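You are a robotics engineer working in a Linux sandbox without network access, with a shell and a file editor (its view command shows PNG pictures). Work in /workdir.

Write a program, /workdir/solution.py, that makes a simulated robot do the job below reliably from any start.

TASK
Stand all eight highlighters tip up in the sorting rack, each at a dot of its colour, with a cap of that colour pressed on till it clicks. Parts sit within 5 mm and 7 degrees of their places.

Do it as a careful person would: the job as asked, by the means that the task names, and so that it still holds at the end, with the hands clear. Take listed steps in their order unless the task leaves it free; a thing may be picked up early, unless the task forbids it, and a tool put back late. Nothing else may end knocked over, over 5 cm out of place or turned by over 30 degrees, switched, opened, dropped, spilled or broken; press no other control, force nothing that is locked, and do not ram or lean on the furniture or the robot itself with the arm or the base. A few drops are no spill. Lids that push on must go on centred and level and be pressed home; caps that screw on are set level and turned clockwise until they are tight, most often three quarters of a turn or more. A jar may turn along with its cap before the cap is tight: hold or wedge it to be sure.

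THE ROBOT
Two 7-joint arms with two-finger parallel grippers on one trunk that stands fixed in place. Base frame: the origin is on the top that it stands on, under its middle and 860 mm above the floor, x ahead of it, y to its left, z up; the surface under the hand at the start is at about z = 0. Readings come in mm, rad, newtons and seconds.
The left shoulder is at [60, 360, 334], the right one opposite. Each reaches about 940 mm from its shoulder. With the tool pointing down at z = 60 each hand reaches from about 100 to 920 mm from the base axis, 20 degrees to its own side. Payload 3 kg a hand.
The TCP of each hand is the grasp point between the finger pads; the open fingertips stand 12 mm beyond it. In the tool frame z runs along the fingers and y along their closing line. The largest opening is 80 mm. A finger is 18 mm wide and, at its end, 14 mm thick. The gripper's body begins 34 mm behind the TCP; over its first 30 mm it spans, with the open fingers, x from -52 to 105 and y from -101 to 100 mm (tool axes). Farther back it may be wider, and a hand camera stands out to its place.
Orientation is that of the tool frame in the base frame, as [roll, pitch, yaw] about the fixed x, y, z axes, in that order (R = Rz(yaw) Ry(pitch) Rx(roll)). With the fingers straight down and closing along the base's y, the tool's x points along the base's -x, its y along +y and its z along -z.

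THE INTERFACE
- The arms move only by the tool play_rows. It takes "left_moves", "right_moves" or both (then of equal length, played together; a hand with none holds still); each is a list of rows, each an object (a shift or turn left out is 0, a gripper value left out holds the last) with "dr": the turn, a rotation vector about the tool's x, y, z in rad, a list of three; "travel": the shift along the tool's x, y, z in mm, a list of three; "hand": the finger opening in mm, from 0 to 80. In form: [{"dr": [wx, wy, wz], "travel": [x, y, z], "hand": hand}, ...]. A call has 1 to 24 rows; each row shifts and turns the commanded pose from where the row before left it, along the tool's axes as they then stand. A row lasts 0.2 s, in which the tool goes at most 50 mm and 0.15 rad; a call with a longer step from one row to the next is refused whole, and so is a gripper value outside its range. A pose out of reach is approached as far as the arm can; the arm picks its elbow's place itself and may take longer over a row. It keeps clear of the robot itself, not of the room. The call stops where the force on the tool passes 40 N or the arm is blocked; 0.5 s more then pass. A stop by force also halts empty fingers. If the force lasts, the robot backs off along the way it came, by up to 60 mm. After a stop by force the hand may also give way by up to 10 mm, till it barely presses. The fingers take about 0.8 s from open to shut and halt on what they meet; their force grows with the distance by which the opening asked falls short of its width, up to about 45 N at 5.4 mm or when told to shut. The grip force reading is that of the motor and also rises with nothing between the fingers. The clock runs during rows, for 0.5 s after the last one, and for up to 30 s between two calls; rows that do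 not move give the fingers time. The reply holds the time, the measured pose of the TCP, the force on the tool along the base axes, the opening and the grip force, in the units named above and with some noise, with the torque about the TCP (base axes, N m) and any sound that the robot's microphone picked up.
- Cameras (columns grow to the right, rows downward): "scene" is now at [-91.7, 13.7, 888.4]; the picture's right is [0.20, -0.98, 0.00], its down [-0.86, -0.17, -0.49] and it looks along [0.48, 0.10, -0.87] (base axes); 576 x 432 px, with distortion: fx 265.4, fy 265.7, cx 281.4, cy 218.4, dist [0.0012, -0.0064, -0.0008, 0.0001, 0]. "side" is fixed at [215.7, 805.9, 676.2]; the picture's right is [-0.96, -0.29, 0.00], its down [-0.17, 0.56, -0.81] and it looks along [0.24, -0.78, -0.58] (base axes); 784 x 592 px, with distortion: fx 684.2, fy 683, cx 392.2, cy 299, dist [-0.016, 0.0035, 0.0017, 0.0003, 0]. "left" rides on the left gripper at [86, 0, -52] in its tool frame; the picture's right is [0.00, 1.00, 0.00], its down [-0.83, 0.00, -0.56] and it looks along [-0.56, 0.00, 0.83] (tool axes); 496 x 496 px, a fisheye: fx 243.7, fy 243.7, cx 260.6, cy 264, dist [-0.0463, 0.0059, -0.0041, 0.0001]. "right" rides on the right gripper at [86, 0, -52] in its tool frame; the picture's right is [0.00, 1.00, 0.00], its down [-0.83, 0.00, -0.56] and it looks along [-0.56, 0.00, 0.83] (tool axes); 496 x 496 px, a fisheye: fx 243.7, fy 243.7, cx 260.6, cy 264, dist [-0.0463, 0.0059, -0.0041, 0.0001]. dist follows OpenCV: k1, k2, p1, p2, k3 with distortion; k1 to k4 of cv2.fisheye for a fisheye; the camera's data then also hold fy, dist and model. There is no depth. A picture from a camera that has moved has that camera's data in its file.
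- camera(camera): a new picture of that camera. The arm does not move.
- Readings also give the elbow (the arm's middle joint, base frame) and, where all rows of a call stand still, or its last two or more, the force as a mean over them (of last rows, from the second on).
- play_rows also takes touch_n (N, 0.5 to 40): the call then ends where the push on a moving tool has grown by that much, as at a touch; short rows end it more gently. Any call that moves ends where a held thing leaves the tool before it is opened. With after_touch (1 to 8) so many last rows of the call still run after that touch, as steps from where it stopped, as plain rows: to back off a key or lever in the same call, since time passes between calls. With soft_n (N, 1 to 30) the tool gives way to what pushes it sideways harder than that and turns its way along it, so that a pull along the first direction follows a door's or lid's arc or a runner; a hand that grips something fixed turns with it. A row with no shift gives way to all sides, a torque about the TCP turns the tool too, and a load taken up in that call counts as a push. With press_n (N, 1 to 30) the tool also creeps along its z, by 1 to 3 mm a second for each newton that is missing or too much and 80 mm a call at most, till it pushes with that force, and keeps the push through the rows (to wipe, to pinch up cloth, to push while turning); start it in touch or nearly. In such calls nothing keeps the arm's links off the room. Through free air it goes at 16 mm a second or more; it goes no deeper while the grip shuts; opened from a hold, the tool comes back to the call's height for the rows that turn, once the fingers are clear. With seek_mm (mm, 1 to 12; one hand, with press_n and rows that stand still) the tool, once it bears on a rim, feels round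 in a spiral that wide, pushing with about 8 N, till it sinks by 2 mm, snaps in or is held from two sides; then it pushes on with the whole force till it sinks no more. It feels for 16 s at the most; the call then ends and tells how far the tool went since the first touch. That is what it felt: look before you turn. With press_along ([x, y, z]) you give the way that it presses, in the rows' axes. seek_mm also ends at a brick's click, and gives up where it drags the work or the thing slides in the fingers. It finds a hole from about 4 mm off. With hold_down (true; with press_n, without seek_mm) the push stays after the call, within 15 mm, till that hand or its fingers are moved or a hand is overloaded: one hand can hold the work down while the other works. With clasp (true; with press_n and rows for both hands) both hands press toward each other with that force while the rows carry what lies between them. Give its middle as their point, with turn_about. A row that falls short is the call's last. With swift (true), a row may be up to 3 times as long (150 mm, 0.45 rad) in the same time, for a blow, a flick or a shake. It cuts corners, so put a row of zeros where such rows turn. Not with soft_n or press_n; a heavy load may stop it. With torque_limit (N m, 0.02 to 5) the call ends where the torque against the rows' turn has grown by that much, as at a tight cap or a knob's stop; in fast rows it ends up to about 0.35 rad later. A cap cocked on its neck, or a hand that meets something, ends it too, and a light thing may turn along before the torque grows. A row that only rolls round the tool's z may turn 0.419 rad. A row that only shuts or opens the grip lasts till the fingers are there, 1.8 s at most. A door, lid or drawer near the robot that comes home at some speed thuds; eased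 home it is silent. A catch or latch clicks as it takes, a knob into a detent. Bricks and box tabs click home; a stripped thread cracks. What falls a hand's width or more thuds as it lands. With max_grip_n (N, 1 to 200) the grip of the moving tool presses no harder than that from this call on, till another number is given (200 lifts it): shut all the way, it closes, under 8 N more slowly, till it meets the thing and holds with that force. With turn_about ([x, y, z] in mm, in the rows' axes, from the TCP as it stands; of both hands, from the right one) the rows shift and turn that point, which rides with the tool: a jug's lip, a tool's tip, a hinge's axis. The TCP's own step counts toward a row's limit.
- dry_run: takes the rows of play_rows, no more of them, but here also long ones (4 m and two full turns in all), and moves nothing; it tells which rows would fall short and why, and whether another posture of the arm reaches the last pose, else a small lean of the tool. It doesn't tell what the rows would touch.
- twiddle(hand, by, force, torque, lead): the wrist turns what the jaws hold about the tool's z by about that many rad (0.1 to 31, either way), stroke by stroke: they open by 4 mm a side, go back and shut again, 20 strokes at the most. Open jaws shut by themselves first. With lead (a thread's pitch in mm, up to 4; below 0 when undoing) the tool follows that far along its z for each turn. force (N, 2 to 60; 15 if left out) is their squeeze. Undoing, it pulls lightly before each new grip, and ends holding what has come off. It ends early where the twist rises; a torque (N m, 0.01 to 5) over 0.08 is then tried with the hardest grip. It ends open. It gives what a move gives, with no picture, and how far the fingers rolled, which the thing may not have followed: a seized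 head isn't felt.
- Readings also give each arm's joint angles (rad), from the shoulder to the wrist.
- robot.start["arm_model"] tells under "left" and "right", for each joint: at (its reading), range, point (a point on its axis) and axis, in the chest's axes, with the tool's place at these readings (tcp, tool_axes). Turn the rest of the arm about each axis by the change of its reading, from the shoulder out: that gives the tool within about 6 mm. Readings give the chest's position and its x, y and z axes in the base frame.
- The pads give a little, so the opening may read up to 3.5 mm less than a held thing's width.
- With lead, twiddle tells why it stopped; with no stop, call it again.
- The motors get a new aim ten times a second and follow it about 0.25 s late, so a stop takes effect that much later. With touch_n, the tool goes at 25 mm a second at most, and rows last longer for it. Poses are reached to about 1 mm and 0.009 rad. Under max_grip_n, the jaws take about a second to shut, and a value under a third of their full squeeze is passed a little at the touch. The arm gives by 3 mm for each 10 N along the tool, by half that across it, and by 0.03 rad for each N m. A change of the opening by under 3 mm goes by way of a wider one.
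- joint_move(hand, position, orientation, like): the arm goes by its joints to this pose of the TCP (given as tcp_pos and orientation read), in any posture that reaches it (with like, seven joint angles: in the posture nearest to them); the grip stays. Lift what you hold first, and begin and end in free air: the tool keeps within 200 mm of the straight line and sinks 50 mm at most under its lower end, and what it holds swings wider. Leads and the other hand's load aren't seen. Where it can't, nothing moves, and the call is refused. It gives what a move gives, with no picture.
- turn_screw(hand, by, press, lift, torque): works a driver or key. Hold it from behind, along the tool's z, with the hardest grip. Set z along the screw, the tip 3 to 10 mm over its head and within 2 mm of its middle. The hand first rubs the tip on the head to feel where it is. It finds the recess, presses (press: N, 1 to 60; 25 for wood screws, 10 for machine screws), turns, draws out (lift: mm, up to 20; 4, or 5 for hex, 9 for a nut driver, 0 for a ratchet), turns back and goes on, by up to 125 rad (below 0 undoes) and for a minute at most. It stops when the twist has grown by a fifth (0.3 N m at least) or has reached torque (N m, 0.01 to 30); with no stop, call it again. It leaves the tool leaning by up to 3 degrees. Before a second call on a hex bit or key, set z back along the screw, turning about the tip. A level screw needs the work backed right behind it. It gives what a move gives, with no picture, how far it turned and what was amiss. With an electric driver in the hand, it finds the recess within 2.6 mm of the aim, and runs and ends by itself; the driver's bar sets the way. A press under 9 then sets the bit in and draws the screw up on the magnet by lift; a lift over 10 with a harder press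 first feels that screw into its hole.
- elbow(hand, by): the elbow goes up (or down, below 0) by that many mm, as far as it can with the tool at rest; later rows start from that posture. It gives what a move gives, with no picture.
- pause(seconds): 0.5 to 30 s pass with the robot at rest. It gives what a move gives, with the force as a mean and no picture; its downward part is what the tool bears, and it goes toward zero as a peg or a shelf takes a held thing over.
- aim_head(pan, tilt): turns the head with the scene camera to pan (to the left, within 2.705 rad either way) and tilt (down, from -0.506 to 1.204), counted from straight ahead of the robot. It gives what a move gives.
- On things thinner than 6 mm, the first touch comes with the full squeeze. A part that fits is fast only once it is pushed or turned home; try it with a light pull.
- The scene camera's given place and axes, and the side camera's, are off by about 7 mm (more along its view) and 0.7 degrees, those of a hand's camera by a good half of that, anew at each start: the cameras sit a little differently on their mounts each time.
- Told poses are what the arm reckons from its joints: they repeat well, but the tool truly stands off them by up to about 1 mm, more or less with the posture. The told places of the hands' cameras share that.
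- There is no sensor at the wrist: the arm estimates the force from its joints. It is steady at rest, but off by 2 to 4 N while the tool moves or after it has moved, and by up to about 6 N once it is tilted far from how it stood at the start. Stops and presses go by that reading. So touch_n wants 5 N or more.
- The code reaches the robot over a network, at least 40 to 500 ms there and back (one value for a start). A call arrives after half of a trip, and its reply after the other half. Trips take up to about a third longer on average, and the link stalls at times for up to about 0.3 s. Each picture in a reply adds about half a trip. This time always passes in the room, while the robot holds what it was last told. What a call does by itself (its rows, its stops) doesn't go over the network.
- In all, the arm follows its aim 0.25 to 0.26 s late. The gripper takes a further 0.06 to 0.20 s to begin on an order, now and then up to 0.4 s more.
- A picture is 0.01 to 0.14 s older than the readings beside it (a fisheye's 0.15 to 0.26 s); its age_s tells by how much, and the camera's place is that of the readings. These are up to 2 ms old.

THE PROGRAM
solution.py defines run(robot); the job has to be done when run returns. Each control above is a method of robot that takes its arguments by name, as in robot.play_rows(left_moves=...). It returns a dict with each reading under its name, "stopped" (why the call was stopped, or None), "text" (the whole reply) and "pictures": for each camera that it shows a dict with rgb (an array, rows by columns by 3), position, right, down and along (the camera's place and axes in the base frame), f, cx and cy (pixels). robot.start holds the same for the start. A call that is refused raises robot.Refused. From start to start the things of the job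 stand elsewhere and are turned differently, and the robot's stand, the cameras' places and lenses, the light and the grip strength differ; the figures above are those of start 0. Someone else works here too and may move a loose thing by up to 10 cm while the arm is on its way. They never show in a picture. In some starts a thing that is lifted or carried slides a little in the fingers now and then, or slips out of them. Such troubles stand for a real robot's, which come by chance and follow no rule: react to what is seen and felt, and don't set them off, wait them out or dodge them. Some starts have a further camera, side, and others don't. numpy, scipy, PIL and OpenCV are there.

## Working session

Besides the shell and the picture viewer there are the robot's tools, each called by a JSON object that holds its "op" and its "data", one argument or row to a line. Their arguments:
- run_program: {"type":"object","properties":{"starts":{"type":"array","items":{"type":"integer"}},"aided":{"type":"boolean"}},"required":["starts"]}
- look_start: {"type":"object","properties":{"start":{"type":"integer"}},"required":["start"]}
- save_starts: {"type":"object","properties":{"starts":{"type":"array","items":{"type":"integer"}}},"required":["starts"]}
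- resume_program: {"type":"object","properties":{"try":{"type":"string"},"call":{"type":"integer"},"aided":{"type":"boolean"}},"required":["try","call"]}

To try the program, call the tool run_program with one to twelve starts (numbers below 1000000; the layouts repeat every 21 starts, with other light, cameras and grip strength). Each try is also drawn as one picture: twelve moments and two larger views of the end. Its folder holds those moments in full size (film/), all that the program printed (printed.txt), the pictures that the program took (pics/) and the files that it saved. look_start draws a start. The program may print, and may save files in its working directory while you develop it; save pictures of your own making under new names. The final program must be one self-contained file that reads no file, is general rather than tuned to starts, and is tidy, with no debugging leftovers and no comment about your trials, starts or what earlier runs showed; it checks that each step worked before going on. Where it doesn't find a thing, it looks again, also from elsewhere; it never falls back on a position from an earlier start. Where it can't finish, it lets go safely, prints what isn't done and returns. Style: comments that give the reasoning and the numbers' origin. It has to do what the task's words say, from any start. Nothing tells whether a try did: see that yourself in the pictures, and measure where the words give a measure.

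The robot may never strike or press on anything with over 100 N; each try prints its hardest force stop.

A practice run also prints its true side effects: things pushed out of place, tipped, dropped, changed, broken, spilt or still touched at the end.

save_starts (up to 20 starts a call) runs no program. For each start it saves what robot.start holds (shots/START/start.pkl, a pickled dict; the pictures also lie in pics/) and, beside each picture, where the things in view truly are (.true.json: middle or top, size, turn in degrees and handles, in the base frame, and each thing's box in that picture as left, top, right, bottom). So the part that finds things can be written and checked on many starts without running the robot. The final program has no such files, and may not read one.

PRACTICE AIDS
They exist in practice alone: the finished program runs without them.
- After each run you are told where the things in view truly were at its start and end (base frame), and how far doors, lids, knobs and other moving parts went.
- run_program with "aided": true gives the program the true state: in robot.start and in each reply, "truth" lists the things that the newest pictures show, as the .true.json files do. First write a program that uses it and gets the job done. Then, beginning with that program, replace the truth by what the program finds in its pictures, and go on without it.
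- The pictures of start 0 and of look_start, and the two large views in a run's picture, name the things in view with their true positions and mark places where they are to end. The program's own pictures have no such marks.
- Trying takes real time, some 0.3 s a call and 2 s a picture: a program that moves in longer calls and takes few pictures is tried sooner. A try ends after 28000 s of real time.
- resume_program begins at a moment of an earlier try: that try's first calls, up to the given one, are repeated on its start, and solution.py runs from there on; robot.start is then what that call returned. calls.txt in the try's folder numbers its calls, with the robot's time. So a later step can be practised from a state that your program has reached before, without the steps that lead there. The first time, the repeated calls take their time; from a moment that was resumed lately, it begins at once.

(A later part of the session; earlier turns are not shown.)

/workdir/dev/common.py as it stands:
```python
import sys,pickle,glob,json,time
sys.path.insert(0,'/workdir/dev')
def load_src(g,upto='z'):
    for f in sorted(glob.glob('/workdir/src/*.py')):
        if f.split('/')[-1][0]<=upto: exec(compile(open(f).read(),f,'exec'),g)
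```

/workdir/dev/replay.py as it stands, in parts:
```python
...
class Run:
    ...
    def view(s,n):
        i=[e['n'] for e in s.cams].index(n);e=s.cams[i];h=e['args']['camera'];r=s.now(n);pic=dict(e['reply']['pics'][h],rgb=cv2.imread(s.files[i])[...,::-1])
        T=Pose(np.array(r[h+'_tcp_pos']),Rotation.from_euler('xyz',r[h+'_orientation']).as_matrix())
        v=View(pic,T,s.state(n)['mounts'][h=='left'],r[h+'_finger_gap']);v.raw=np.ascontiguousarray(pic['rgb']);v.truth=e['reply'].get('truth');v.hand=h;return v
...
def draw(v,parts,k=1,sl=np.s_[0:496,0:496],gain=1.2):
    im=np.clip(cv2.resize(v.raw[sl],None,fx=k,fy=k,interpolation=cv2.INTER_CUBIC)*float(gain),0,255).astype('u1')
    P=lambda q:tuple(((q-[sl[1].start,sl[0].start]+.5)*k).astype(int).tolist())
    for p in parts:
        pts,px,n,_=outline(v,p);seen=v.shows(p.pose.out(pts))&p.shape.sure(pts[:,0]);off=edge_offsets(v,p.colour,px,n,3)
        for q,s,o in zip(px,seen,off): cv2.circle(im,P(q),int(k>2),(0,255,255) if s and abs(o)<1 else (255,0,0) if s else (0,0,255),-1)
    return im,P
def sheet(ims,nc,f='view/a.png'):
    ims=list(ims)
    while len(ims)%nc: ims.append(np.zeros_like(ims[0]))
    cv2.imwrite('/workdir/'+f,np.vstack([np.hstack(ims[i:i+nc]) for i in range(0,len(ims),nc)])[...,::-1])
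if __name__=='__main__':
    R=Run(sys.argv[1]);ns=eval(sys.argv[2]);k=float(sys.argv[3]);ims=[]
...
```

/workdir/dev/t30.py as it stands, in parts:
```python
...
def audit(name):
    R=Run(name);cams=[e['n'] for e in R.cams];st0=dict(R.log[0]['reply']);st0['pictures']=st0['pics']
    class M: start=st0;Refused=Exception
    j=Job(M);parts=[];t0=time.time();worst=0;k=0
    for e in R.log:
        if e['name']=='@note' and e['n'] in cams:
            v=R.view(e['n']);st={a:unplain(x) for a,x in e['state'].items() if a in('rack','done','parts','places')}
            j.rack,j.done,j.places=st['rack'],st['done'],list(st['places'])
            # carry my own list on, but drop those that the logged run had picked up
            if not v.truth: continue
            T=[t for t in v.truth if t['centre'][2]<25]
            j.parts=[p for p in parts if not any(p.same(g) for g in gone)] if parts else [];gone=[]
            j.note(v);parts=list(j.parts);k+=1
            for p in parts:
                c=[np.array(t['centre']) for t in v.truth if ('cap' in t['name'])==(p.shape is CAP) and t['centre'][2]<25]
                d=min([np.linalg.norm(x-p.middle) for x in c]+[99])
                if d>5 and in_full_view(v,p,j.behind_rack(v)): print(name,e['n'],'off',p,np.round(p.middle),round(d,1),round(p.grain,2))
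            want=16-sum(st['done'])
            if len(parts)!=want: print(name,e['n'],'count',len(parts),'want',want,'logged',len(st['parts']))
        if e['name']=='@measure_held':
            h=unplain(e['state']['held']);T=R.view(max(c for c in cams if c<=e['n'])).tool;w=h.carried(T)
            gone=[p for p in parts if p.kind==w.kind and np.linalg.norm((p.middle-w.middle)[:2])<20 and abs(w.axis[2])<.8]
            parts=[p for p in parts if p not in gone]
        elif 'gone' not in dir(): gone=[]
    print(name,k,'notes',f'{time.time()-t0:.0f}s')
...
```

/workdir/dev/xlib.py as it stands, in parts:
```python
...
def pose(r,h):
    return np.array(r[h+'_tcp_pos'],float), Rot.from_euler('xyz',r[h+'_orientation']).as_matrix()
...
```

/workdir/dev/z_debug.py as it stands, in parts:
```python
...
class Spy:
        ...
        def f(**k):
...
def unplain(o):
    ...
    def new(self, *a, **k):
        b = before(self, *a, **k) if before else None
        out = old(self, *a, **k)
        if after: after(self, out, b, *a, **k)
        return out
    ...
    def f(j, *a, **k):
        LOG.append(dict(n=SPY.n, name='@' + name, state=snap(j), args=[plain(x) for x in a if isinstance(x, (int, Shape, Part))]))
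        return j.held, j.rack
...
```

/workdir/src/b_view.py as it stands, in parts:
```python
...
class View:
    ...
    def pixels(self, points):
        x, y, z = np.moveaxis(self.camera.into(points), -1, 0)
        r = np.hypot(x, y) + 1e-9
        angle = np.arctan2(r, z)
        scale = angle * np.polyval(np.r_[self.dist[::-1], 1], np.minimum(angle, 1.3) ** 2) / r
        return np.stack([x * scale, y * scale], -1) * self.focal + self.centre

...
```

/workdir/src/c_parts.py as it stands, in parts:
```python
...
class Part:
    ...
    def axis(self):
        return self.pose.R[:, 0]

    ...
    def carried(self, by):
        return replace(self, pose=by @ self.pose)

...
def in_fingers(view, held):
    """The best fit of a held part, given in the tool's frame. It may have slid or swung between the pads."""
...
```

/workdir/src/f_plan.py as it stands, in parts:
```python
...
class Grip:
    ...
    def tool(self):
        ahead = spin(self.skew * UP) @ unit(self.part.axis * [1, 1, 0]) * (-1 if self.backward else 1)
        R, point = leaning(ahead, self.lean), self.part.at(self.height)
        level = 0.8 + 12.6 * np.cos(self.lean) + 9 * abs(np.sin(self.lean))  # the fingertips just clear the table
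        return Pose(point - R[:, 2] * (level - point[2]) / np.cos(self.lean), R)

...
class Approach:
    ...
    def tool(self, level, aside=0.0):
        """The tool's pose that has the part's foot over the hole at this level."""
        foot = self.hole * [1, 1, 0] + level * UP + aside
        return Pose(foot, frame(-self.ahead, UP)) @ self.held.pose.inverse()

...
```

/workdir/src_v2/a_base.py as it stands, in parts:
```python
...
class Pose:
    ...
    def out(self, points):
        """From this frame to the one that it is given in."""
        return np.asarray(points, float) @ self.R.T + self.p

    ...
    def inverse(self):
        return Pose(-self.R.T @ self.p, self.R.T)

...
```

{"op": "run_program", "data": {
  "starts": [10502,21003,31504,42007,52508,63009,73512,84013]
}}

```text
start 10502: the program ran to its end; ended at 749 s after 435 calls; force stops 0; side effects: none; picture: runs/019_start10502/film.png
truly, at the start (base frame, mm): highlighter middle [478.0, 81.0, 7.0], turned -174.0 degrees; highlighter middle [305.0, 189.0, 7.0], turned -2.0 degrees; highlighter middle [288.0, 86.0, 7.0], turned 180.0 degrees; highlighter middle [384.0, 271.0, 7.0], turned -175.0 degrees; highlighter middle [534.0, 275.0, 7.0], turned 88.0 degrees; highlighter middle [226.0, 249.0, 7.0], turned 1.0 degrees; highlighter middle [310.0, 19.0, 7.0], turned -90.0 degrees; highlighter middle [468.0, 207.0, 7.0], turned 176.0 degrees; highlighter cap middle [420.0, 155.0, 8.0], turned -171.0 degrees; highlighter cap middle [200.0, 21.0, 8.0], turned 2.0 degrees; highlighter cap middle [259.0, 346.0, 8.0], turned -87.0 degrees; highlighter cap middle [353.0, 178.0, 8.0], turned 8.0 degrees; highlighter cap middle [424.0, 259.0, 8.0], turned -179.0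 degrees; highlighter cap middle [484.0, 362.0, 8.0], turned -176.0 degrees; highlighter cap middle [270.0, 290.0, 8.0], turned 3.0 degrees; highlighter cap middle [437.0, 339.0, 8.0], turned 179.0 degrees
truly, at the end (base frame, mm): highlighter middle [480.0, -16.0, 72.0], turned -35.0 degrees; highlighter middle [480.0, -185.0, 72.0], turned -6.0 degrees; highlighter middle [480.0, -150.0, 72.0], turned -89.0 degrees; highlighter middle [480.0, -50.0, 72.0], turned 25.0 degrees; highlighter middle [480.0, -84.0, 72.0], turned -91.0 degrees; highlighter middle [480.0, -118.0, 72.0], turned -6.0 degrees; highlighter middle [480.0, -220.0, 72.0], turned -5.0 degrees; highlighter middle [480.0, 20.0, 72.0], turned -5.0 degrees; highlighter cap middle [478.0, -15.0, 128.0], turned -92.0 degrees; highlighter cap middle [478.0, -186.0, 128.0], turned -71.0 degrees; highlighter cap middle [480.0, 17.0, 128.0], turned 4.0 degrees; highlighter cap middle [478.0, -118.0, 128.0], turned -72.0 degrees; highlighter cap middle [477.0, -84.0, 128.0], turned -90.0 degrees; highlighter cap middle [478.0, -50.0, 128.0], turned -92.0 degrees; highlighter cap middle [478.0, -220.0, 128.0], turned -91.0 degrees; highlighter cap middle [478.0, -150.0, 128.0], turned -94.0 degrees
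[7 7s] rack found
[22 32s] cal True right [84.1, 4.2, -48.5] [-0.2, 0.2, 0.0] rack [479.9, -99.8] 90.0
[39 58s] cal True left [87.5, -1.2, -53.4] [-0.4, 0.1, 0.3] rack [479.8, -99.8] 90.0
[39 58s] search ['green', 'purple', 'red', 'yellow']
[53 78s] surveyed 16 parts
[53 78s] purple pen r [310, 19] h85 l0.17 g24
[74 115s] purple cap r [272, 289] h26 l0.17 g34
[95 148s] yellow pen r [305, 189] h85 l0.17 g24
[115 180s] yellow cap r [202, 22] h26 l0.17 g34
Hole 2: the yellow cap does not lie as it was seen before
[120 190s] recover
[124 198s] yellow cap r [202, 21] h26 l0.17 g34
[143 230s] red pen r [289, 85] h85 l0.17 g24
[163 262s] red cap l [436, 339] h18 l0.17 g34
[183 300s] green pen r [227, 249] h85 l0.17 g24
[204 334s] green cap r [356, 179] h26 l0.17 g34
[225 368s] yellow pen l [535, 274] h85 l0.17 g24
[247 404s] yellow cap l [421, 260] h26 l0.17 g29
[268 443s] purple pen l [477, 81] h42 l0.0 g19
[278 457s] lay down purple pen
[285 469s] green pen r [384, 271] h85 l0.17 g24
   foot [0.4, 0.4, 41.0] F [0.7, 1.4, 0.4]  stopped in row 12 (right hand): the force on the tool change
[308 527s] green cap l [482, 362] h26 l0.17 g34
   held d[-4.0, -0.2, 0.2] a4.4 sh0.71 gap19.4 
[331 568s] purple pen r [289, 88] h85 l0.17 g24
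[351 603s] purple cap l [417, 155] h26 l0.08 g34
[371 638s] red pen l [468, 207] h85 l0.17 g24
[391 672s] red cap r [259, 343] h12 l0.3 g34 B
[403 693s] lay down red cap
[410 704s] red cap r [365, 215] h26 l0.17 g34
   held d[-0.8, 0.0, 7.1] a5.9 sh0.77 gap15.0 
[433 744s] inspect [0, 1, 2, 3, 4, 5, 6, 7] [2, 2, 2, 2, 2, 2, 2, 2]
All eight highlighters stand capped in the rack.

start 21003: the program ran to its end; ended at 758 s after 438 calls; force stops 0; side effects: none; picture: runs/019_start21003/film.png
truly, at the start (base frame, mm): highlighter middle [483.0, 46.0, 7.0], turned -159.0 degrees; highlighter middle [312.0, 145.0, 7.0], turned 1.0 degrees; highlighter middle [321.0, 47.0, 7.0], turned 176.0 degrees; highlighter middle [381.0, 269.0, 7.0], turned -178.0 degrees; highlighter middle [530.0, 259.0, 7.0], turned 92.0 degrees; highlighter middle [231.0, 170.0, 7.0], turned 0.0 degrees; highlighter middle [310.0, -31.0, 7.0], turned -90.0 degrees; highlighter middle [483.0, 172.0, 7.0], turned 177.0 degrees; highlighter cap middle [407.0, 102.0, 8.0], turned -156.0 degrees; highlighter cap middle [213.0, -26.0, 8.0], turned 4.0 degrees; highlighter cap middle [307.0, 308.0, 8.0], turned -91.0 degrees; highlighter cap middle [345.0, 178.0, 8.0], turned 5.0 degrees; highlighter cap middle [420.0, 236.0, 8.0], turned -175.0 degrees; highlighter cap middle [490.0, 280.0, 8.0], turned -177.0 degrees; highlighter cap middle [270.0, 240.0, 8.0], turned 3.0 degrees; highlighter cap middle [450.0, 304.0, 8.0], turned -180.0 degrees
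truly, at the end (base frame, mm): highlighter middle [480.0, -269.0, 72.0], turned -91.0 degrees; highlighter middle [480.0, -133.0, 72.0], turned -5.0 degrees; highlighter middle [480.0, -31.0, 72.0], turned -51.0 degrees; highlighter middle [480.0, -99.0, 72.0], turned -14.0 degrees; highlighter middle [479.0, -235.0, 72.0], turned -92.0 degrees; highlighter middle [480.0, -167.0, 72.0], turned -3.0 degrees; highlighter middle [481.0, -64.0, 72.0], turned -10.0 degrees; highlighter middle [480.0, -201.0, 72.0], turned -2.0 degrees; highlighter cap middle [478.0, -269.0, 128.0], turned -90.0 degrees; highlighter cap middle [478.0, -133.0, 128.0], turned -94.0 degrees; highlighter cap middle [478.0, -32.0, 128.0], turned -51.0 degrees; highlighter cap middle [478.0, -100.0, 128.0], turned -73.0 degrees; highlighter cap middle [477.0, -236.0, 128.0], turned -47.0 degrees; highlighter cap middle [478.0, -167.0, 128.0], turned -93.0 degrees; highlighter cap middle [478.0, -65.0, 128.0], turned -70.0 degrees; highlighter cap middle [478.0, -201.0, 128.0], turned -90.0 degrees
[10 13s] rack found
[25 34s] cal True right [78.3, 2.3, -49.5] [-0.3, 0.1, -0.1] rack [480.4, -149.8] -89.8
[42 62s] cal True left [88.3, 4.0, -56.8] [-0.1, 0.1, -0.2] rack [480.2, -149.5] -90.0
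[42 62s] search ['green', 'purple', 'red', 'yellow']
[54 76s] surveyed 16 parts
[54 76s] purple pen l [482, 46] h85 l0.17 g24
[74 109s] purple cap l [405, 103] h26 l0.08 g34
   foot [1.1, 0.1, 103.2] F [2.5, -3.6, 2.0]  
[95 145s] yellow pen l [530, 260] h85 l0.17 g24
[114 178s] yellow cap l [419, 237] h26 l0.3 g29
   held d[-4.9, 1.8, -0.7] a2.0 sh0.82 gap19.6 
  REFUSED 125 joint_move it found no way there; nothing moved
   held d[-2.3, 1.2, -17.2] a22.7 sh1.00 gap19.6 
   foot [0.8, 1.4, 77.8] F [0.4, 3.3, 2.5]  
Hole 2: the cap met no pen
[132 211s] recover
   foot [1.1, 3.3, 75.0] F [-0.1, 1.0, 3.0]  
Hole 2: the cap met no pen
[139 225s] recover
   foot [2.5, 1.4, 74.4] F [3.0, 1.0, 2.5]  
Hole 2: the cap met no pen
[146 238s] recover
[147 240s] lay down yellow cap
[162 270s] inspect [1] [1]
[162 270s] yellow cap l [420, 107] h26 l0.08 g34
[181 302s] red pen l [483, 172] h85 l0.17 g24
   foot [0.5, -0.9, 41.3] F [1.8, -4.1, -1.7]  stopped in row 11 (left hand): the force on the tool changed
[203 354s] red cap l [448, 304] h18 l0.17 g29
[223 390s] green pen r [231, 170] h85 l0.17 g24
[245 425s] green cap l [488, 280] h26 l0.17 g34
[265 462s] yellow pen r [313, 146] h85 l0.17 g24
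[286 495s] yellow cap l [215, -26] h26 l0.17 g29
[307 537s] green pen r [381, 270] h85 l0.17 g24
[328 575s] green cap r [348, 178] h26 l0.17 g34
[349 609s] purple pen l [310, -30] h85 l0.17 g24
[370 642s] purple cap r [272, 240] h26 l0.17 g34
[392 682s] red pen r [321, 47] h85 l0.17 g24
[412 714s] red cap r [307, 305] h26 l0.08 g34
[437 754s] inspect [0, 1, 2, 3, 4, 5, 6, 7] [2, 2, 2, 2, 2, 2, 2, 2]
All eight highlighters stand capped in the rack.

start 31504: the program ran to its end; ended at 673 s after 415 calls; force stops 0; side effects: none; picture: runs/019_start31504/film.png
truly, at the start (base frame, mm): highlighter middle [480.0, 10.0, 7.0], turned 180.0 degrees; highlighter middle [301.0, 62.0, 7.0], turned -4.0 degrees; highlighter middle [210.0, -2.0, 7.0], turned 160.0 degrees; highlighter middle [381.0, 156.0, 7.0], turned -175.0 degrees; highlighter middle [540.0, 190.0, 7.0], turned 90.0 degrees; highlighter middle [211.0, 150.0, 7.0], turned -6.0 degrees; highlighter middle [336.0, -145.0, 7.0], turned -81.0 degrees; highlighter middle [468.0, 123.0, 7.0], turned 175.0 degrees; highlighter cap middle [430.0, 90.0, 8.0], turned -177.0 degrees; highlighter cap middle [190.0, -102.0, 8.0], turned -1.0 degrees; highlighter cap middle [271.0, 253.0, 8.0], turned -107.0 degrees; highlighter cap middle [351.0, 62.0, 8.0], turned 8.0 degrees; highlighter cap middle [430.0, 170.0, 8.0], turned -177.0 degrees; highlighter cap middle [480.0, 232.0, 8.0], turned 177.0 degrees; highlighter cap middle [257.0, 117.0, 8.0], turned 12.0 degrees; highlighter cap middle [440.0, 256.0, 8.0], turned 178.0 degrees
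truly, at the end (base frame, mm): highlighter middle [481.0, -319.0, 72.0], turned -90.0 degrees; highlighter middle [480.0, -286.0, 72.0], turned -1.0 degrees; highlighter middle [481.0, -82.0, 72.0], turned -81.0 degrees; highlighter middle [480.0, -150.0, 72.0], turned -2.0 degrees; highlighter middle [480.0, -184.0, 72.0], turned -89.0 degrees; highlighter middle [480.0, -217.0, 72.0], turned -9.0 degrees; highlighter middle [481.0, -115.0, 72.0], turned -6.0 degrees; highlighter middle [479.0, -251.0, 72.0], turned -6.0 degrees; highlighter cap middle [478.0, -115.0, 128.0], turned -92.0 degrees; highlighter cap middle [478.0, -286.0, 128.0], turned -92.0 degrees; highlighter cap middle [478.0, -82.0, 128.0], turned -72.0 degrees; highlighter cap middle [478.0, -217.0, 128.0], turned -92.0 degrees; highlighter cap middle [478.0, -183.0, 128.0], turned -92.0 degrees; highlighter cap middle [478.0, -150.0, 128.0], turned -92.0 degrees; highlighter cap middle [478.0, -319.0, 128.0], turned -91.0 degrees; highlighter cap middle [477.0, -251.0, 128.0], turned -94.0 degrees
[8 9s] rack found
[23 33s] cal True right [88.2, 2.1, -52.2] [-0.4, -0.3, 0.2] rack [480.2, -200.0] 89.9
[39 58s] cal True left [90.4, 3.7, -57.1] [-0.2, -0.2, 0.4] rack [480.6, -200.0] 90.1
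[39 58s] search ['green', 'purple', 'red', 'yellow']
[48 69s] surveyed 16 parts
[48 69s] purple pen l [481, 10] h85 l0.17 g24
[68 100s] purple cap r [259, 117] h26 l0.17 g34
[90 136s] yellow pen r [302, 62] h85 l0.17 g24
[111 168s] yellow cap l [193, -102] h26 l0.17 g34
  REFUSED 124 joint_move it found no way there; nothing moved
[134 210s] red pen l [468, 124] h85 l0.17 g24
[154 242s] red cap l [438, 256] h26 l0.17 g34
[174 278s] green pen r [211, 151] h85 l0.17 g24
[195 314s] green cap r [354, 62] h26 l0.17 g34
[215 346s] yellow pen l [541, 190] h85 l0.17 g24
[237 381s] yellow cap l [428, 170] h26 l0.17 g34
[257 417s] green pen l [381, 156] h85 l0.17 g24
[278 453s] green cap l [478, 233] h26 l0.17 g34
[297 487s] purple pen l [337, -145] h85 l0.17 g24
[318 520s] purple cap l [429, 90] h26 l0.17 g34
[338 554s] red pen l [210, -2] h85 l0.08 g24
Hole 8: the red pen cannot be brought to the hole as it sits in the fingers
[349 570s] recover
Hole 8: the red pen cannot be brought to the hole as it sits in the fingers
[350 572s] recover
Hole 8: the red pen cannot be brought to the hole as it sits in the fingers
[350 572s] recover
[350 572s] lay down red pen
  REFUSED 351 joint_move it found no way there; nothing moved
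  REFUSED 353 joint_move it found no way there; nothing moved
  REFUSED 354 joint_move it found no way there; nothing moved
  REFUSED 355 joint_move it found no way there; nothing moved
  REFUSED 356 joint_move it found no way there; nothing moved
  REFUSED 357 joint_move it found no way there; nothing moved
Hole 8: no free way was found for the left arm
[357 575s] recover
[358 576s] lay down red pen
[368 590s] red pen l [362, 104] h85 l0.17 g24
[387 622s] red cap r [270, 250] h26 l0.08 g34
[413 668s] inspect [0, 1, 2, 3, 4, 5, 6, 7] [2, 2, 2, 2, 2, 2, 2, 2]
All eight highlighters stand capped in the rack.

start 42007: the program ran to its end; ended at 805 s after 405 calls; force stops 0; side effects: none; picture: runs/019_start42007/film.png
truly, at the start (base frame, mm): highlighter middle [460.0, 19.0, 7.0], turned -179.0 degrees; highlighter middle [308.0, 139.0, 7.0], turned 1.0 degrees; highlighter middle [276.0, 48.0, 7.0], turned 177.0 degrees; highlighter middle [379.0, 228.0, 7.0], turned -175.0 degrees; highlighter middle [543.0, 247.0, 7.0], turned 92.0 degrees; highlighter middle [218.0, 187.0, 7.0], turned 2.0 degrees; highlighter middle [257.0, -96.0, 7.0], turned -98.0 degrees; highlighter middle [469.0, 170.0, 7.0], turned 180.0 degrees; highlighter cap middle [408.0, 98.0, 8.0], turned -176.0 degrees; highlighter cap middle [211.0, -33.0, 8.0], turned 4.0 degrees; highlighter cap middle [261.0, 310.0, 8.0], turned -90.0 degrees; highlighter cap middle [347.0, 134.0, 8.0], turned 8.0 degrees; highlighter cap middle [433.0, 224.0, 8.0], turned -175.0 degrees; highlighter cap middle [472.0, 308.0, 8.0], turned -175.0 degrees; highlighter cap middle [257.0, 178.0, 8.0], turned -5.0 degrees; highlighter cap middle [430.0, 300.0, 8.0], turned -177.0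 degrees
truly, at the end (base frame, mm): highlighter middle [476.0, -269.0, 72.0], turned -86.0 degrees; highlighter middle [478.0, -134.0, 72.0], turned -9.0 degrees; highlighter middle [480.0, -31.0, 72.0], turned -58.0 degrees; highlighter middle [478.0, -99.0, 72.0], turned -7.0 degrees; highlighter middle [476.0, -236.0, 72.0], turned -91.0 degrees; highlighter middle [478.0, -168.0, 72.0], turned 0.0 degrees; highlighter middle [480.0, -66.0, 72.0], turned -18.0 degrees; highlighter middle [477.0, -201.0, 72.0], turned -9.0 degrees; highlighter cap middle [473.0, -269.0, 128.0], turned -91.0 degrees; highlighter cap middle [473.0, -235.0, 128.0], turned -107.0 degrees; highlighter cap middle [480.0, -33.0, 128.0], turned -4.0 degrees; highlighter cap middle [475.0, -168.0, 128.0], turned -91.0 degrees; highlighter cap middle [475.0, -134.0, 128.0], turned -90.0 degrees; highlighter cap middle [476.0, -98.0, 128.0], turned -93.0 degrees; highlighter cap middle [478.0, -68.0, 128.0], turned -38.0 degrees; highlighter cap middle [474.0, -201.0, 128.0], turned -91.0 degrees
[10 14s] rack found
[25 43s] cal True right [83.4, 2.7, -44.4] [0.2, 0.2, -0.3] rack [479.7, -150.2] 90.1
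[41 74s] cal True left [84.6, -1.1, -53.4] [-0.3, 0.2, -0.1] rack [480.0, -149.2] 90.1
[41 74s] search ['green', 'purple', 'red', 'yellow']
[50 88s] surveyed 16 parts
[50 88s] purple pen l [458, 20] h85 l0.3 g19
   foot [0.2, -0.6, 39.4] F [-0.7, 3.2, -0.3]  stopped in row 11 (left hand): the force on the tool changed
[72 143s] purple cap l [405, 99] h26 l0.17 g34
   held d[0.5, 0.0, -0.1] a0.8 sh0.55 gap19.2 
   rack [-4.1, 0.1] 3
[92 184s] yellow pen l [544, 251] h85 l0.17 g24
[111 223s] yellow cap l [213, -33] h26 l0.17 g34
  REFUSED 123 joint_move it found no way there; nothing moved
   held d[0.0, 0.1, 1.8] a3.6 sh0.69 gap18.6 
[133 270s] red pen l [469, 172] h85 l0.17 g24
   foot [0.6, -0.6, 42.1] F [-0.6, 4.6, 0.4]  stopped in row 10 (left hand): the force on the tool changed
  stopped 150 play_rows stopped in row 6 (left hand): it sank and bears again, or is held from two sides; the commanded pose is now the measured one
[154 311s] red cap l [427, 300] h26 l0.3 g34
   held d[0.0, 0.3, -2.0] a5.2 sh0.75 gap19.2 
[173 352s] green pen r [217, 187] h85 l0.17 g24
[195 396s] green cap r [350, 135] h26 l0.17 g34
[216 436s] yellow pen r [308, 139] h85 l0.17 g24
[236 474s] yellow cap l [431, 225] h18 l0.17 g34
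[257 516s] green pen r [378, 229] h85 l0.17 g24
[278 559s] green cap l [470, 308] h26 l0.17 g34
   held d[3.3, 1.2, -0.2] a3.5 sh0.72 gap19.2 
[299 603s] purple pen l [257, -96] h85 l0.17 g24
[320 641s] purple cap r [260, 177] h26 l0.17 g34
[342 683s] red pen r [276, 48] h85 l0.17 g24
[362 720s] red cap r [261, 307] h24 l0.3 g34 B
[373 739s] lay down red cap
[380 751s] red cap r [356, 161] h26 l0.17 g34
   held d[-0.3, -0.7, 5.0] a4.8 sh0.74 gap15.2 
[403 798s] inspect [0, 1, 2, 3, 4, 5, 6, 7] [2, 2, 2, 2, 2, 2, 2, 2]
All eight highlighters stand capped in the rack.

start 52508: the program ran to its end; ended at 796 s after 389 calls; force stops 0; side effects: none; picture: runs/019_start52508/film.png
truly, at the start (base frame, mm): highlighter middle [471.0, 85.0, 7.0], turned -178.0 degrees; highlighter middle [307.0, 215.0, 7.0], turned 0.0 degrees; highlighter middle [320.0, 89.0, 7.0], turned 171.0 degrees; highlighter middle [384.0, 240.0, 7.0], turned 179.0 degrees; highlighter middle [537.0, 281.0, 7.0], turned 90.0 degrees; highlighter middle [225.0, 197.0, 7.0], turned 6.0 degrees; highlighter middle [295.0, -35.0, 7.0], turned -93.0 degrees; highlighter middle [469.0, 220.0, 7.0], turned -180.0 degrees; highlighter cap middle [419.0, 163.0, 8.0], turned -175.0 degrees; highlighter cap middle [207.0, 44.0, 8.0], turned 3.0 degrees; highlighter cap middle [330.0, 351.0, 8.0], turned -96.0 degrees; highlighter cap middle [344.0, 151.0, 8.0], turned 2.0 degrees; highlighter cap middle [427.0, 261.0, 8.0], turned -177.0 degrees; highlighter cap middle [472.0, 333.0, 8.0], turned -171.0 degrees; highlighter cap middle [270.0, 237.0, 8.0], turned 0.0 degrees; highlighter cap middle [430.0, 350.0, 8.0], turned -177.0 degrees
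truly, at the end (base frame, mm): highlighter middle [479.0, -219.0, 72.0], turned -80.0 degrees; highlighter middle [480.0, -84.0, 72.0], turned 17.0 degrees; highlighter middle [479.0, 18.0, 72.0], turned -49.0 degrees; highlighter middle [479.0, -49.0, 72.0], turned 12.0 degrees; highlighter middle [479.0, -185.0, 72.0], turned -88.0 degrees; highlighter middle [480.0, -117.0, 72.0], turned -6.0 degrees; highlighter middle [480.0, -15.0, 72.0], turned -5.0 degrees; highlighter middle [480.0, -151.0, 72.0], turned -5.0 degrees; highlighter cap middle [477.0, -219.0, 128.0], turned -91.0 degrees; highlighter cap middle [478.0, -84.0, 128.0], turned -71.0 degrees; highlighter cap middle [478.0, 17.0, 128.0], turned -50.0 degrees; highlighter cap middle [478.0, -118.0, 128.0], turned -71.0 degrees; highlighter cap middle [477.0, -185.0, 128.0], turned -92.0 degrees; highlighter cap middle [477.0, -49.0, 128.0], turned -90.0 degrees; highlighter cap middle [479.0, -16.0, 128.0], turned -49.0 degrees; highlighter cap middle [477.0, -151.0, 128.0], turned -91.0 degrees
[7 10s] rack found
[22 40s] cal True right [87.8, -3.7, -59.1] [-0.4, -0.3, -0.3] rack [479.9, -99.6] 89.8
[39 72s] cal True left [80.3, 1.6, -51.1] [0.1, 0.2, 0.1] rack [480.8, -99.4] 90.3
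[39 72s] search ['green', 'purple', 'red', 'yellow']
[51 91s] surveyed 16 parts
[51 91s] purple pen l [472, 85] h85 l0.17 g24
   foot [1.4, -1.2, 41.6] F [-0.9, 2.4, 0.2]  stopped in row 11 (left hand): the force on the tool changed
[73 149s] purple cap l [417, 164] h18 l0.08 g34
[92 190s] yellow pen l [537, 282] h85 l0.17 g24
[113 232s] yellow cap l [425, 262] h26 l0.3 g34
   held d[0.3, 0.3, 0.0] a0.2 sh0.52 gap19.4 
[133 278s] red pen l [470, 221] h85 l0.17 g24
[153 320s] red cap l [427, 351] h26 l0.3 g29
[173 363s] green pen r [225, 196] h85 l0.17 g24
[195 408s] green cap r [346, 151] h26 l0.17 g29
[216 449s] yellow pen r [308, 214] h85 l0.17 g24
[236 487s] yellow cap r [210, 44] h26 l0.17 g34
[257 528s] green pen r [384, 240] h85 l0.17 g24
[278 570s] green cap l [470, 332] h26 l0.17 g34
[298 614s] purple pen l [294, -36] h85 l0.17 g24
[318 653s] purple cap r [273, 237] h26 l0.17 g34
[342 702s] red pen r [319, 89] h85 l0.17 g24
[362 741s] red cap r [330, 348] h18 l0.08 g34
[387 789s] inspect [0, 1, 2, 3, 4, 5, 6, 7] [2, 2, 2, 2, 2, 2, 2, 2]
All eight highlighters stand capped in the rack.

start 63009: the program ran to its end; ended at 762 s after 382 calls; force stops 0; side effects: none; picture: runs/019_start63009/film.png
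truly, at the start (base frame, mm): highlighter middle [461.0, 37.0, 7.0], turned -179.0 degrees; highlighter middle [307.0, 154.0, 7.0], turned -3.0 degrees; highlighter middle [306.0, 38.0, 7.0], turned 176.0 degrees; highlighter middle [390.0, 224.0, 7.0], turned 176.0 degrees; highlighter middle [540.0, 240.0, 7.0], turned 90.0 degrees; highlighter middle [228.0, 192.0, 7.0], turned -4.0 degrees; highlighter middle [354.0, -27.0, 7.0], turned -96.0 degrees; highlighter middle [490.0, 162.0, 7.0], turned -174.0 degrees; highlighter cap middle [410.0, 116.0, 8.0], turned -176.0 degrees; highlighter cap middle [198.0, -11.0, 8.0], turned 0.0 degrees; highlighter cap middle [296.0, 299.0, 8.0], turned -91.0 degrees; highlighter cap middle [345.0, 137.0, 8.0], turned 0.0 degrees; highlighter cap middle [430.0, 220.0, 8.0], turned -177.0 degrees; highlighter cap middle [495.0, 282.0, 8.0], turned 179.0 degrees; highlighter cap middle [344.0, 247.0, 8.0], turned -3.0 degrees; highlighter cap middle [438.0, 288.0, 8.0], turned -171.0 degrees
truly, at the end (base frame, mm): highlighter middle [480.0, -270.0, 72.0], turned -90.0 degrees; highlighter middle [480.0, -133.0, 72.0], turned -10.0 degrees; highlighter middle [480.0, -31.0, 72.0], turned -51.0 degrees; highlighter middle [480.0, -99.0, 72.0], turned -1.0 degrees; highlighter middle [480.0, -236.0, 72.0], turned -93.0 degrees; highlighter middle [480.0, -168.0, 72.0], turned -8.0 degrees; highlighter middle [479.0, -65.0, 72.0], turned -7.0 degrees; highlighter middle [480.0, -201.0, 72.0], turned -6.0 degrees; highlighter cap middle [478.0, -270.0, 128.0], turned -91.0 degrees; highlighter cap middle [477.0, -236.0, 128.0], turned -91.0 degrees; highlighter cap middle [478.0, -33.0, 128.0], turned -50.0 degrees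; highlighter cap middle [477.0, -168.0, 128.0], turned -92.0 degrees; highlighter cap middle [478.0, -134.0, 128.0], turned -72.0 degrees; highlighter cap middle [477.0, -99.0, 128.0], turned -92.0 degrees; highlighter cap middle [477.0, -66.0, 128.0], turned -73.0 degrees; highlighter cap middle [478.0, -201.0, 128.0], turned -94.0 degrees
[7 12s] rack found
[22 41s] cal True right [82.8, 1.5, -49.0] [-0.1, -0.3, -0.0] rack [480.1, -149.9] -90.1
[38 70s] cal True left [93.0, 1.5, -59.4] [-0.2, 0.4, 0.2] rack [480.0, -149.8] -90.0
[38 70s] search ['green', 'purple', 'red', 'yellow']
[44 80s] surveyed 16 parts
[44 80s] purple pen l [461, 37] h85 l0.17 g24
[64 117s] purple cap l [408, 117] h26 l0.17 g34
   held d[0.5, 1.4, 0.7] a7.1 sh0.75 gap19.5 
   held d[-1.4, -0.2, -1.1] a6.7 sh0.62 gap19.5 
[83 157s] yellow pen l [542, 242] h85 l0.17 g24
[102 196s] yellow cap l [200, -11] h26 l0.17 g34
  REFUSED 114 joint_move it found no way there; nothing moved
[126 246s] red pen l [490, 163] h85 l0.17 g24
[146 284s] red cap l [436, 287] h18 l0.17 g34
[167 326s] green pen r [229, 192] h85 l0.17 g24
[189 368s] green cap r [347, 136] h26 l0.17 g34
[210 406s] yellow pen r [307, 154] h85 l0.17 g24
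[230 443s] yellow cap r [428, 220] h26 l0.17 g29
[250 484s] green pen r [390, 224] h85 l0.17 g24
   foot [0.0, 1.2, 40.4] F [0.6, -0.6, 0.6]  stopped in row 11 (right hand): the force on the tool change
[272 544s] green cap l [494, 282] h26 l0.17 g34
[294 590s] purple pen l [354, -27] h85 l0.17 g24
[314 628s] purple cap r [347, 246] h26 l0.17 g34
[336 670s] red pen r [305, 38] h85 l0.17 g24
[356 707s] red cap r [296, 297] h26 l0.08 g34
[381 757s] inspect [0, 1, 2, 3, 4, 5, 6, 7] [2, 2, 2, 2, 2, 2, 2, 2]
All eight highlighters stand capped in the rack.

start 73512: the program ran to its end; ended at 720 s after 408 calls; force stops 0; side effects: none; picture: runs/019_start73512/film.png
truly, at the start (base frame, mm): highlighter middle [432.0, 5.0, 7.0], turned 175.0 degrees; highlighter middle [256.0, 135.0, 7.0], turned 2.0 degrees; highlighter middle [254.0, -6.0, 7.0], turned -172.0 degrees; highlighter middle [341.0, 223.0, 7.0], turned -177.0 degrees; highlighter middle [498.0, 175.0, 7.0], turned 89.0 degrees; highlighter middle [181.0, 120.0, 7.0], turned 0.0 degrees; highlighter middle [250.0, -127.0, 7.0], turned -91.0 degrees; highlighter middle [428.0, 118.0, 7.0], turned 176.0 degrees; highlighter cap middle [390.0, 89.0, 8.0], turned 178.0 degrees; highlighter cap middle [162.0, -39.0, 8.0], turned 5.0 degrees; highlighter cap middle [191.0, 248.0, 8.0], turned -79.0 degrees; highlighter cap middle [306.0, 131.0, 8.0], turned 6.0 degrees; highlighter cap middle [387.0, 157.0, 8.0], turned -178.0 degrees; highlighter cap middle [440.0, 230.0, 8.0], turned -177.0 degrees; highlighter cap middle [213.0, 145.0, 8.0], turned 2.0 degrees; highlighter cap middle [398.0, 250.0, 8.0], turned 179.0 degrees
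truly, at the end (base frame, mm): highlighter middle [429.0, -320.0, 72.0], turned -90.0 degrees; highlighter middle [429.0, -184.0, 72.0], turned -4.0 degrees; highlighter middle [430.0, -81.0, 72.0], turned -90.0 degrees; highlighter middle [429.0, -150.0, 72.0], turned -7.0 degrees; highlighter middle [429.0, -286.0, 72.0], turned -75.0 degrees; highlighter middle [429.0, -218.0, 72.0], turned -7.0 degrees; highlighter middle [430.0, -116.0, 72.0], turned -15.0 degrees; highlighter middle [429.0, -252.0, 72.0], turned -9.0 degrees; highlighter cap middle [426.0, -319.0, 128.0], turned -92.0 degrees; highlighter cap middle [426.0, -286.0, 128.0], turned -92.0 degrees; highlighter cap middle [428.0, -81.0, 128.0], turned -92.0 degrees; highlighter cap middle [427.0, -218.0, 128.0], turned -90.0 degrees; highlighter cap middle [427.0, -184.0, 128.0], turned -91.0 degrees; highlighter cap middle [427.0, -150.0, 128.0], turned -91.0 degrees; highlighter cap middle [428.0, -116.0, 128.0], turned -70.0 degrees; highlighter cap middle [427.0, -252.0, 128.0], turned -91.0 degrees
[7 9s] rack found
[22 37s] cal True right [84.6, 0.4, -47.6] [-0.0, -0.3, -0.0] rack [430.1, -200.2] 89.8
[42 70s] cal True left [85.8, -0.4, -53.9] [-0.3, -0.1, 0.4] rack [430.2, -200.0] 89.9
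[42 70s] search ['green', 'purple', 'red', 'yellow']
[51 83s] surveyed 16 parts
[51 83s] purple pen l [431, 4] h85 l0.17 g24
[71 116s] purple cap l [388, 90] h26 l0.17 g29
[91 153s] yellow pen l [499, 175] h85 l0.17 g24
   foot [-0.7, -0.2, 41.4] F [-0.2, 2.2, 0.6]  stopped in row 10 (left hand): the force on the tool changed
[113 206s] yellow cap l [165, -38] h26 l0.17 g34
  REFUSED 124 joint_move it found no way there; nothing moved
   held d[-0.1, -0.0, -0.3] a0.2 sh0.59 gap19.4 
[134 246s] red pen l [429, 118] h85 l0.17 g24
[154 280s] red cap l [396, 251] h26 l0.17 g34
[175 318s] green pen r [181, 120] h85 l0.17 g24
[197 356s] green cap r [309, 131] h26 l0.17 g34
[218 390s] yellow pen r [257, 135] h85 l0.17 g24
[238 422s] yellow cap r [386, 157] h26 l0.17 g34
[259 460s] green pen r [341, 223] h85 l0.17 g24
[280 496s] green cap l [438, 230] h26 l0.17 g34
[301 534s] purple pen l [249, -127] h85 l0.17 g24
[322 568s] purple cap r [215, 145] h26 l0.17 g34
[344 606s] red pen l [254, -6] h85 l0.08 g24
[365 642s] red cap r [192, 246] h12 l0.3 g34 B
[377 662s] lay down red cap
[384 673s] red cap r [320, 115] h26 l0.17 g34
[406 714s] inspect [0, 1, 2, 3, 4, 5, 6, 7] [2, 2, 2, 2, 2, 2, 2, 2]
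All eight highlighters stand capped in the rack.

start 84013: the program ran to its end; ended at 827 s after 467 calls; force stops 0; side effects: none; picture: runs/019_start84013/film.png
truly, at the start (base frame, mm): highlighter middle [416.0, 89.0, 7.0], turned 178.0 degrees; highlighter middle [261.0, 200.0, 7.0], turned 0.0 degrees; highlighter middle [204.0, 86.0, 7.0], turned 179.0 degrees; highlighter middle [332.0, 291.0, 7.0], turned -178.0 degrees; highlighter middle [490.0, 290.0, 7.0], turned 90.0 degrees; highlighter middle [155.0, 239.0, 7.0], turned -7.0 degrees; highlighter middle [298.0, 39.0, 7.0], turned -87.0 degrees; highlighter middle [426.0, 207.0, 7.0], turned -176.0 degrees; highlighter cap middle [368.0, 170.0, 8.0], turned -179.0 degrees; highlighter cap middle [160.0, 30.0, 8.0], turned 3.0 degrees; highlighter cap middle [179.0, 347.0, 8.0], turned -88.0 degrees; highlighter cap middle [296.0, 200.0, 8.0], turned 5.0 degrees; highlighter cap middle [380.0, 270.0, 8.0], turned -177.0 degrees; highlighter cap middle [425.0, 318.0, 8.0], turned 176.0 degrees; highlighter cap middle [242.0, 307.0, 8.0], turned 6.0 degrees; highlighter cap middle [377.0, 334.0, 8.0], turned -173.0 degrees
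truly, at the end (base frame, mm): highlighter middle [430.0, -220.0, 72.0], turned -90.0 degrees; highlighter middle [430.0, -185.0, 72.0], turned -5.0 degrees; highlighter middle [430.0, 20.0, 72.0], turned -95.0 degrees; highlighter middle [430.0, -50.0, 72.0], turned -9.0 degrees; highlighter middle [431.0, -83.0, 72.0], turned -90.0 degrees; highlighter middle [431.0, -118.0, 72.0], turned -13.0 degrees; highlighter middle [431.0, -16.0, 72.0], turned 33.0 degrees; highlighter middle [430.0, -152.0, 72.0], turned -9.0 degrees; highlighter cap middle [428.0, -220.0, 128.0], turned -92.0 degrees; highlighter cap middle [428.0, -83.0, 128.0], turned -90.0 degrees; highlighter cap middle [428.0, 18.0, 128.0], turned -37.0 degrees; highlighter cap middle [429.0, -120.0, 128.0], turned -30.0 degrees; highlighter cap middle [427.0, -185.0, 128.0], turned -89.0 degrees; highlighter cap middle [428.0, -50.0, 128.0], turned -91.0 degrees; highlighter cap middle [430.0, -18.0, 128.0], turned -10.0 degrees; highlighter cap middle [428.0, -152.0, 128.0], turned -90.0 degrees
[7 8s] rack found
[22 34s] cal True right [88.3, 0.3, -58.6] [-0.1, -0.1, -0.3] rack [430.0, -100.5] 89.6
[40 64s] cal True left [84.4, 1.2, -51.7] [-0.3, -0.1, 0.0] rack [429.6, -100.0] 89.8
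[40 64s] search ['green', 'purple', 'red', 'yellow']
[54 86s] surveyed 16 parts
[54 86s] purple pen r [415, 89] h85 l0.17 g24
[74 123s] purple cap r [367, 170] h26 l0.17 g34
[95 161s] yellow pen r [261, 200] h85 l0.17 g24
[115 194s] yellow cap r [378, 270] h26 l0.17 g34
[136 232s] red pen l [426, 207] h85 l0.17 g24
  REFUSED 148 joint_move it found no way there; nothing moved
[158 270s] red cap r [376, 333] h26 l0.08 g34
[180 312s] green pen r [155, 238] h85 l0.3 g24
[201 346s] green cap r [299, 199] h26 l0.17 g34
[221 380s] yellow pen l [491, 290] h85 l0.3 g24
[240 416s] yellow cap r [162, 30] h24 l0.3 g34 B
[252 437s] lay down yellow cap
[259 448s] yellow cap r [261, 198] h26 l0.17 g34
[282 488s] green pen r [333, 292] h85 l0.17 g24
[303 525s] green cap l [423, 318] h26 l0.17 g34
  REFUSED 315 joint_move it found no way there; nothing moved
[325 566s] purple pen r [299, 38] h85 l0.17 g24
[346 602s] purple cap r [245, 308] h24 l0.3 g47 k0.5
   held d[-8.9, 2.4, -1.0] a0.6 sh0.74 gap18.8 
[357 618s] lay down purple cap
[364 630s] purple cap r [310, 206] h26 l0.17 g34
   held d[-2.7, 0.8, 2.3] a4.1 sh0.78 gap14.8 
[384 661s] red pen r [204, 86] h64 l0.0 g24 B
[394 677s] lay down red pen
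[401 696s] red pen l [313, 214] h85 l0.3 g24
[422 738s] red cap r [180, 345] h12 l0.42 g34 B
   held d[-1.4, 1.2, 8.8] a38.2 sh0.96 gap18.4 
[434 758s] lay down red cap
[441 779s] red cap l [393, 177] h26 l0.08 g34
   held d[0.1, 0.2, 4.2] a2.0 sh0.82 gap14.8 
[466 824s] inspect [0, 1, 2, 3, 4, 5, 6, 7] [2, 2, 2, 2, 2, 2, 2, 2]
All eight highlighters stand capped in the rack.
```

```bash
cd /workdir; cat > dev/t31.py <<'EOF'
from replay import *
# draw held fits: before (prior) and after, for given (run, call)
def held_views(name):
    R=Run(name);cams=[e['n'] for e in R.cams];out=[]
    for e in R.log:
        if e['name']=='@measure_held' and e['state']['held']:
            n=max(c for c in cams if c<=e['n']);out.append((n,unplain(e['state']['held'])))
    return R,out
if __name__=='__main__':
  ims=[]
  for name,ns in eval(sys.argv[1]):
    R,H=held_views(name)
    for n0 in ns:
        n,held=min(H,key=lambda h:abs(h[0]-n0));v=R.view(n);f=in_fingers(v,held);new=f.part.carried(v.tool.inverse())
        print(name,n,held,'gap',v.gap,'d',(new.pose.p-held.pose.p)@held.pose.R,'a',np.degrees(np.arccos(new.axis@held.axis)).round(1),np.round([f.share,f.length,f.worth],2))
        c=v.pixels(v.tool.p[None])[0].astype(int);sl=np.s_[c[1]-55:c[1]+45,c[0]-50:c[0]+50]
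        for p in(held.carried(v.tool),f.part):
            im=draw(v,[p],3,sl)[0];cv2.putText(im,f'{name[9:]} {n}',(3,15),0,.5,(255,255,0),1);ims.append(im)
  sheet(ims,int(sys.argv[2]) if len(sys.argv)>2 else 4)
EOF
python dev/t31.py "[('019_start21003',[123,128,135,142]),('019_start10502',[420,425]),('018_start1051',[421,426])]"
```

```text
019_start21003 124 yellow cap gap 19.6 d [-4.94  1.77 -0.52] a 2.0 [  0.82 114.37  59.67]
019_start21003 129 yellow cap gap 19.6 d [  4.55   1.25 -16.79] a 22.7 [ 1.   51.87 36.31]
019_start21003 136 yellow cap gap 19.4 d [-0.07 -0.08 -0.17] a 0.4 [ 1.   51.81 36.26]
019_start21003 143 yellow cap gap 19.4 d [ 0.03  0.07 -0.05] a 0.1 [ 1.   51.74 36.22]
019_start10502 420 red cap gap 15.0 d [-0.08  0.01  7.1 ] a 5.9 [  0.77 165.39  78.38]
019_start10502 423 red cap gap 15.0 d [0.37 0.12 0.14] a 0.1 [  0.72 165.97  69.99]
018_start1051 421 red cap gap 14.3 d [-1.25  0.18  8.69] a 7.4 [  0.89 145.34  85.59]
018_start1051 424 red cap gap 14.6 d [0.09 0.09 0.03] a 0.2 [  0.82 150.26  78.67]
```

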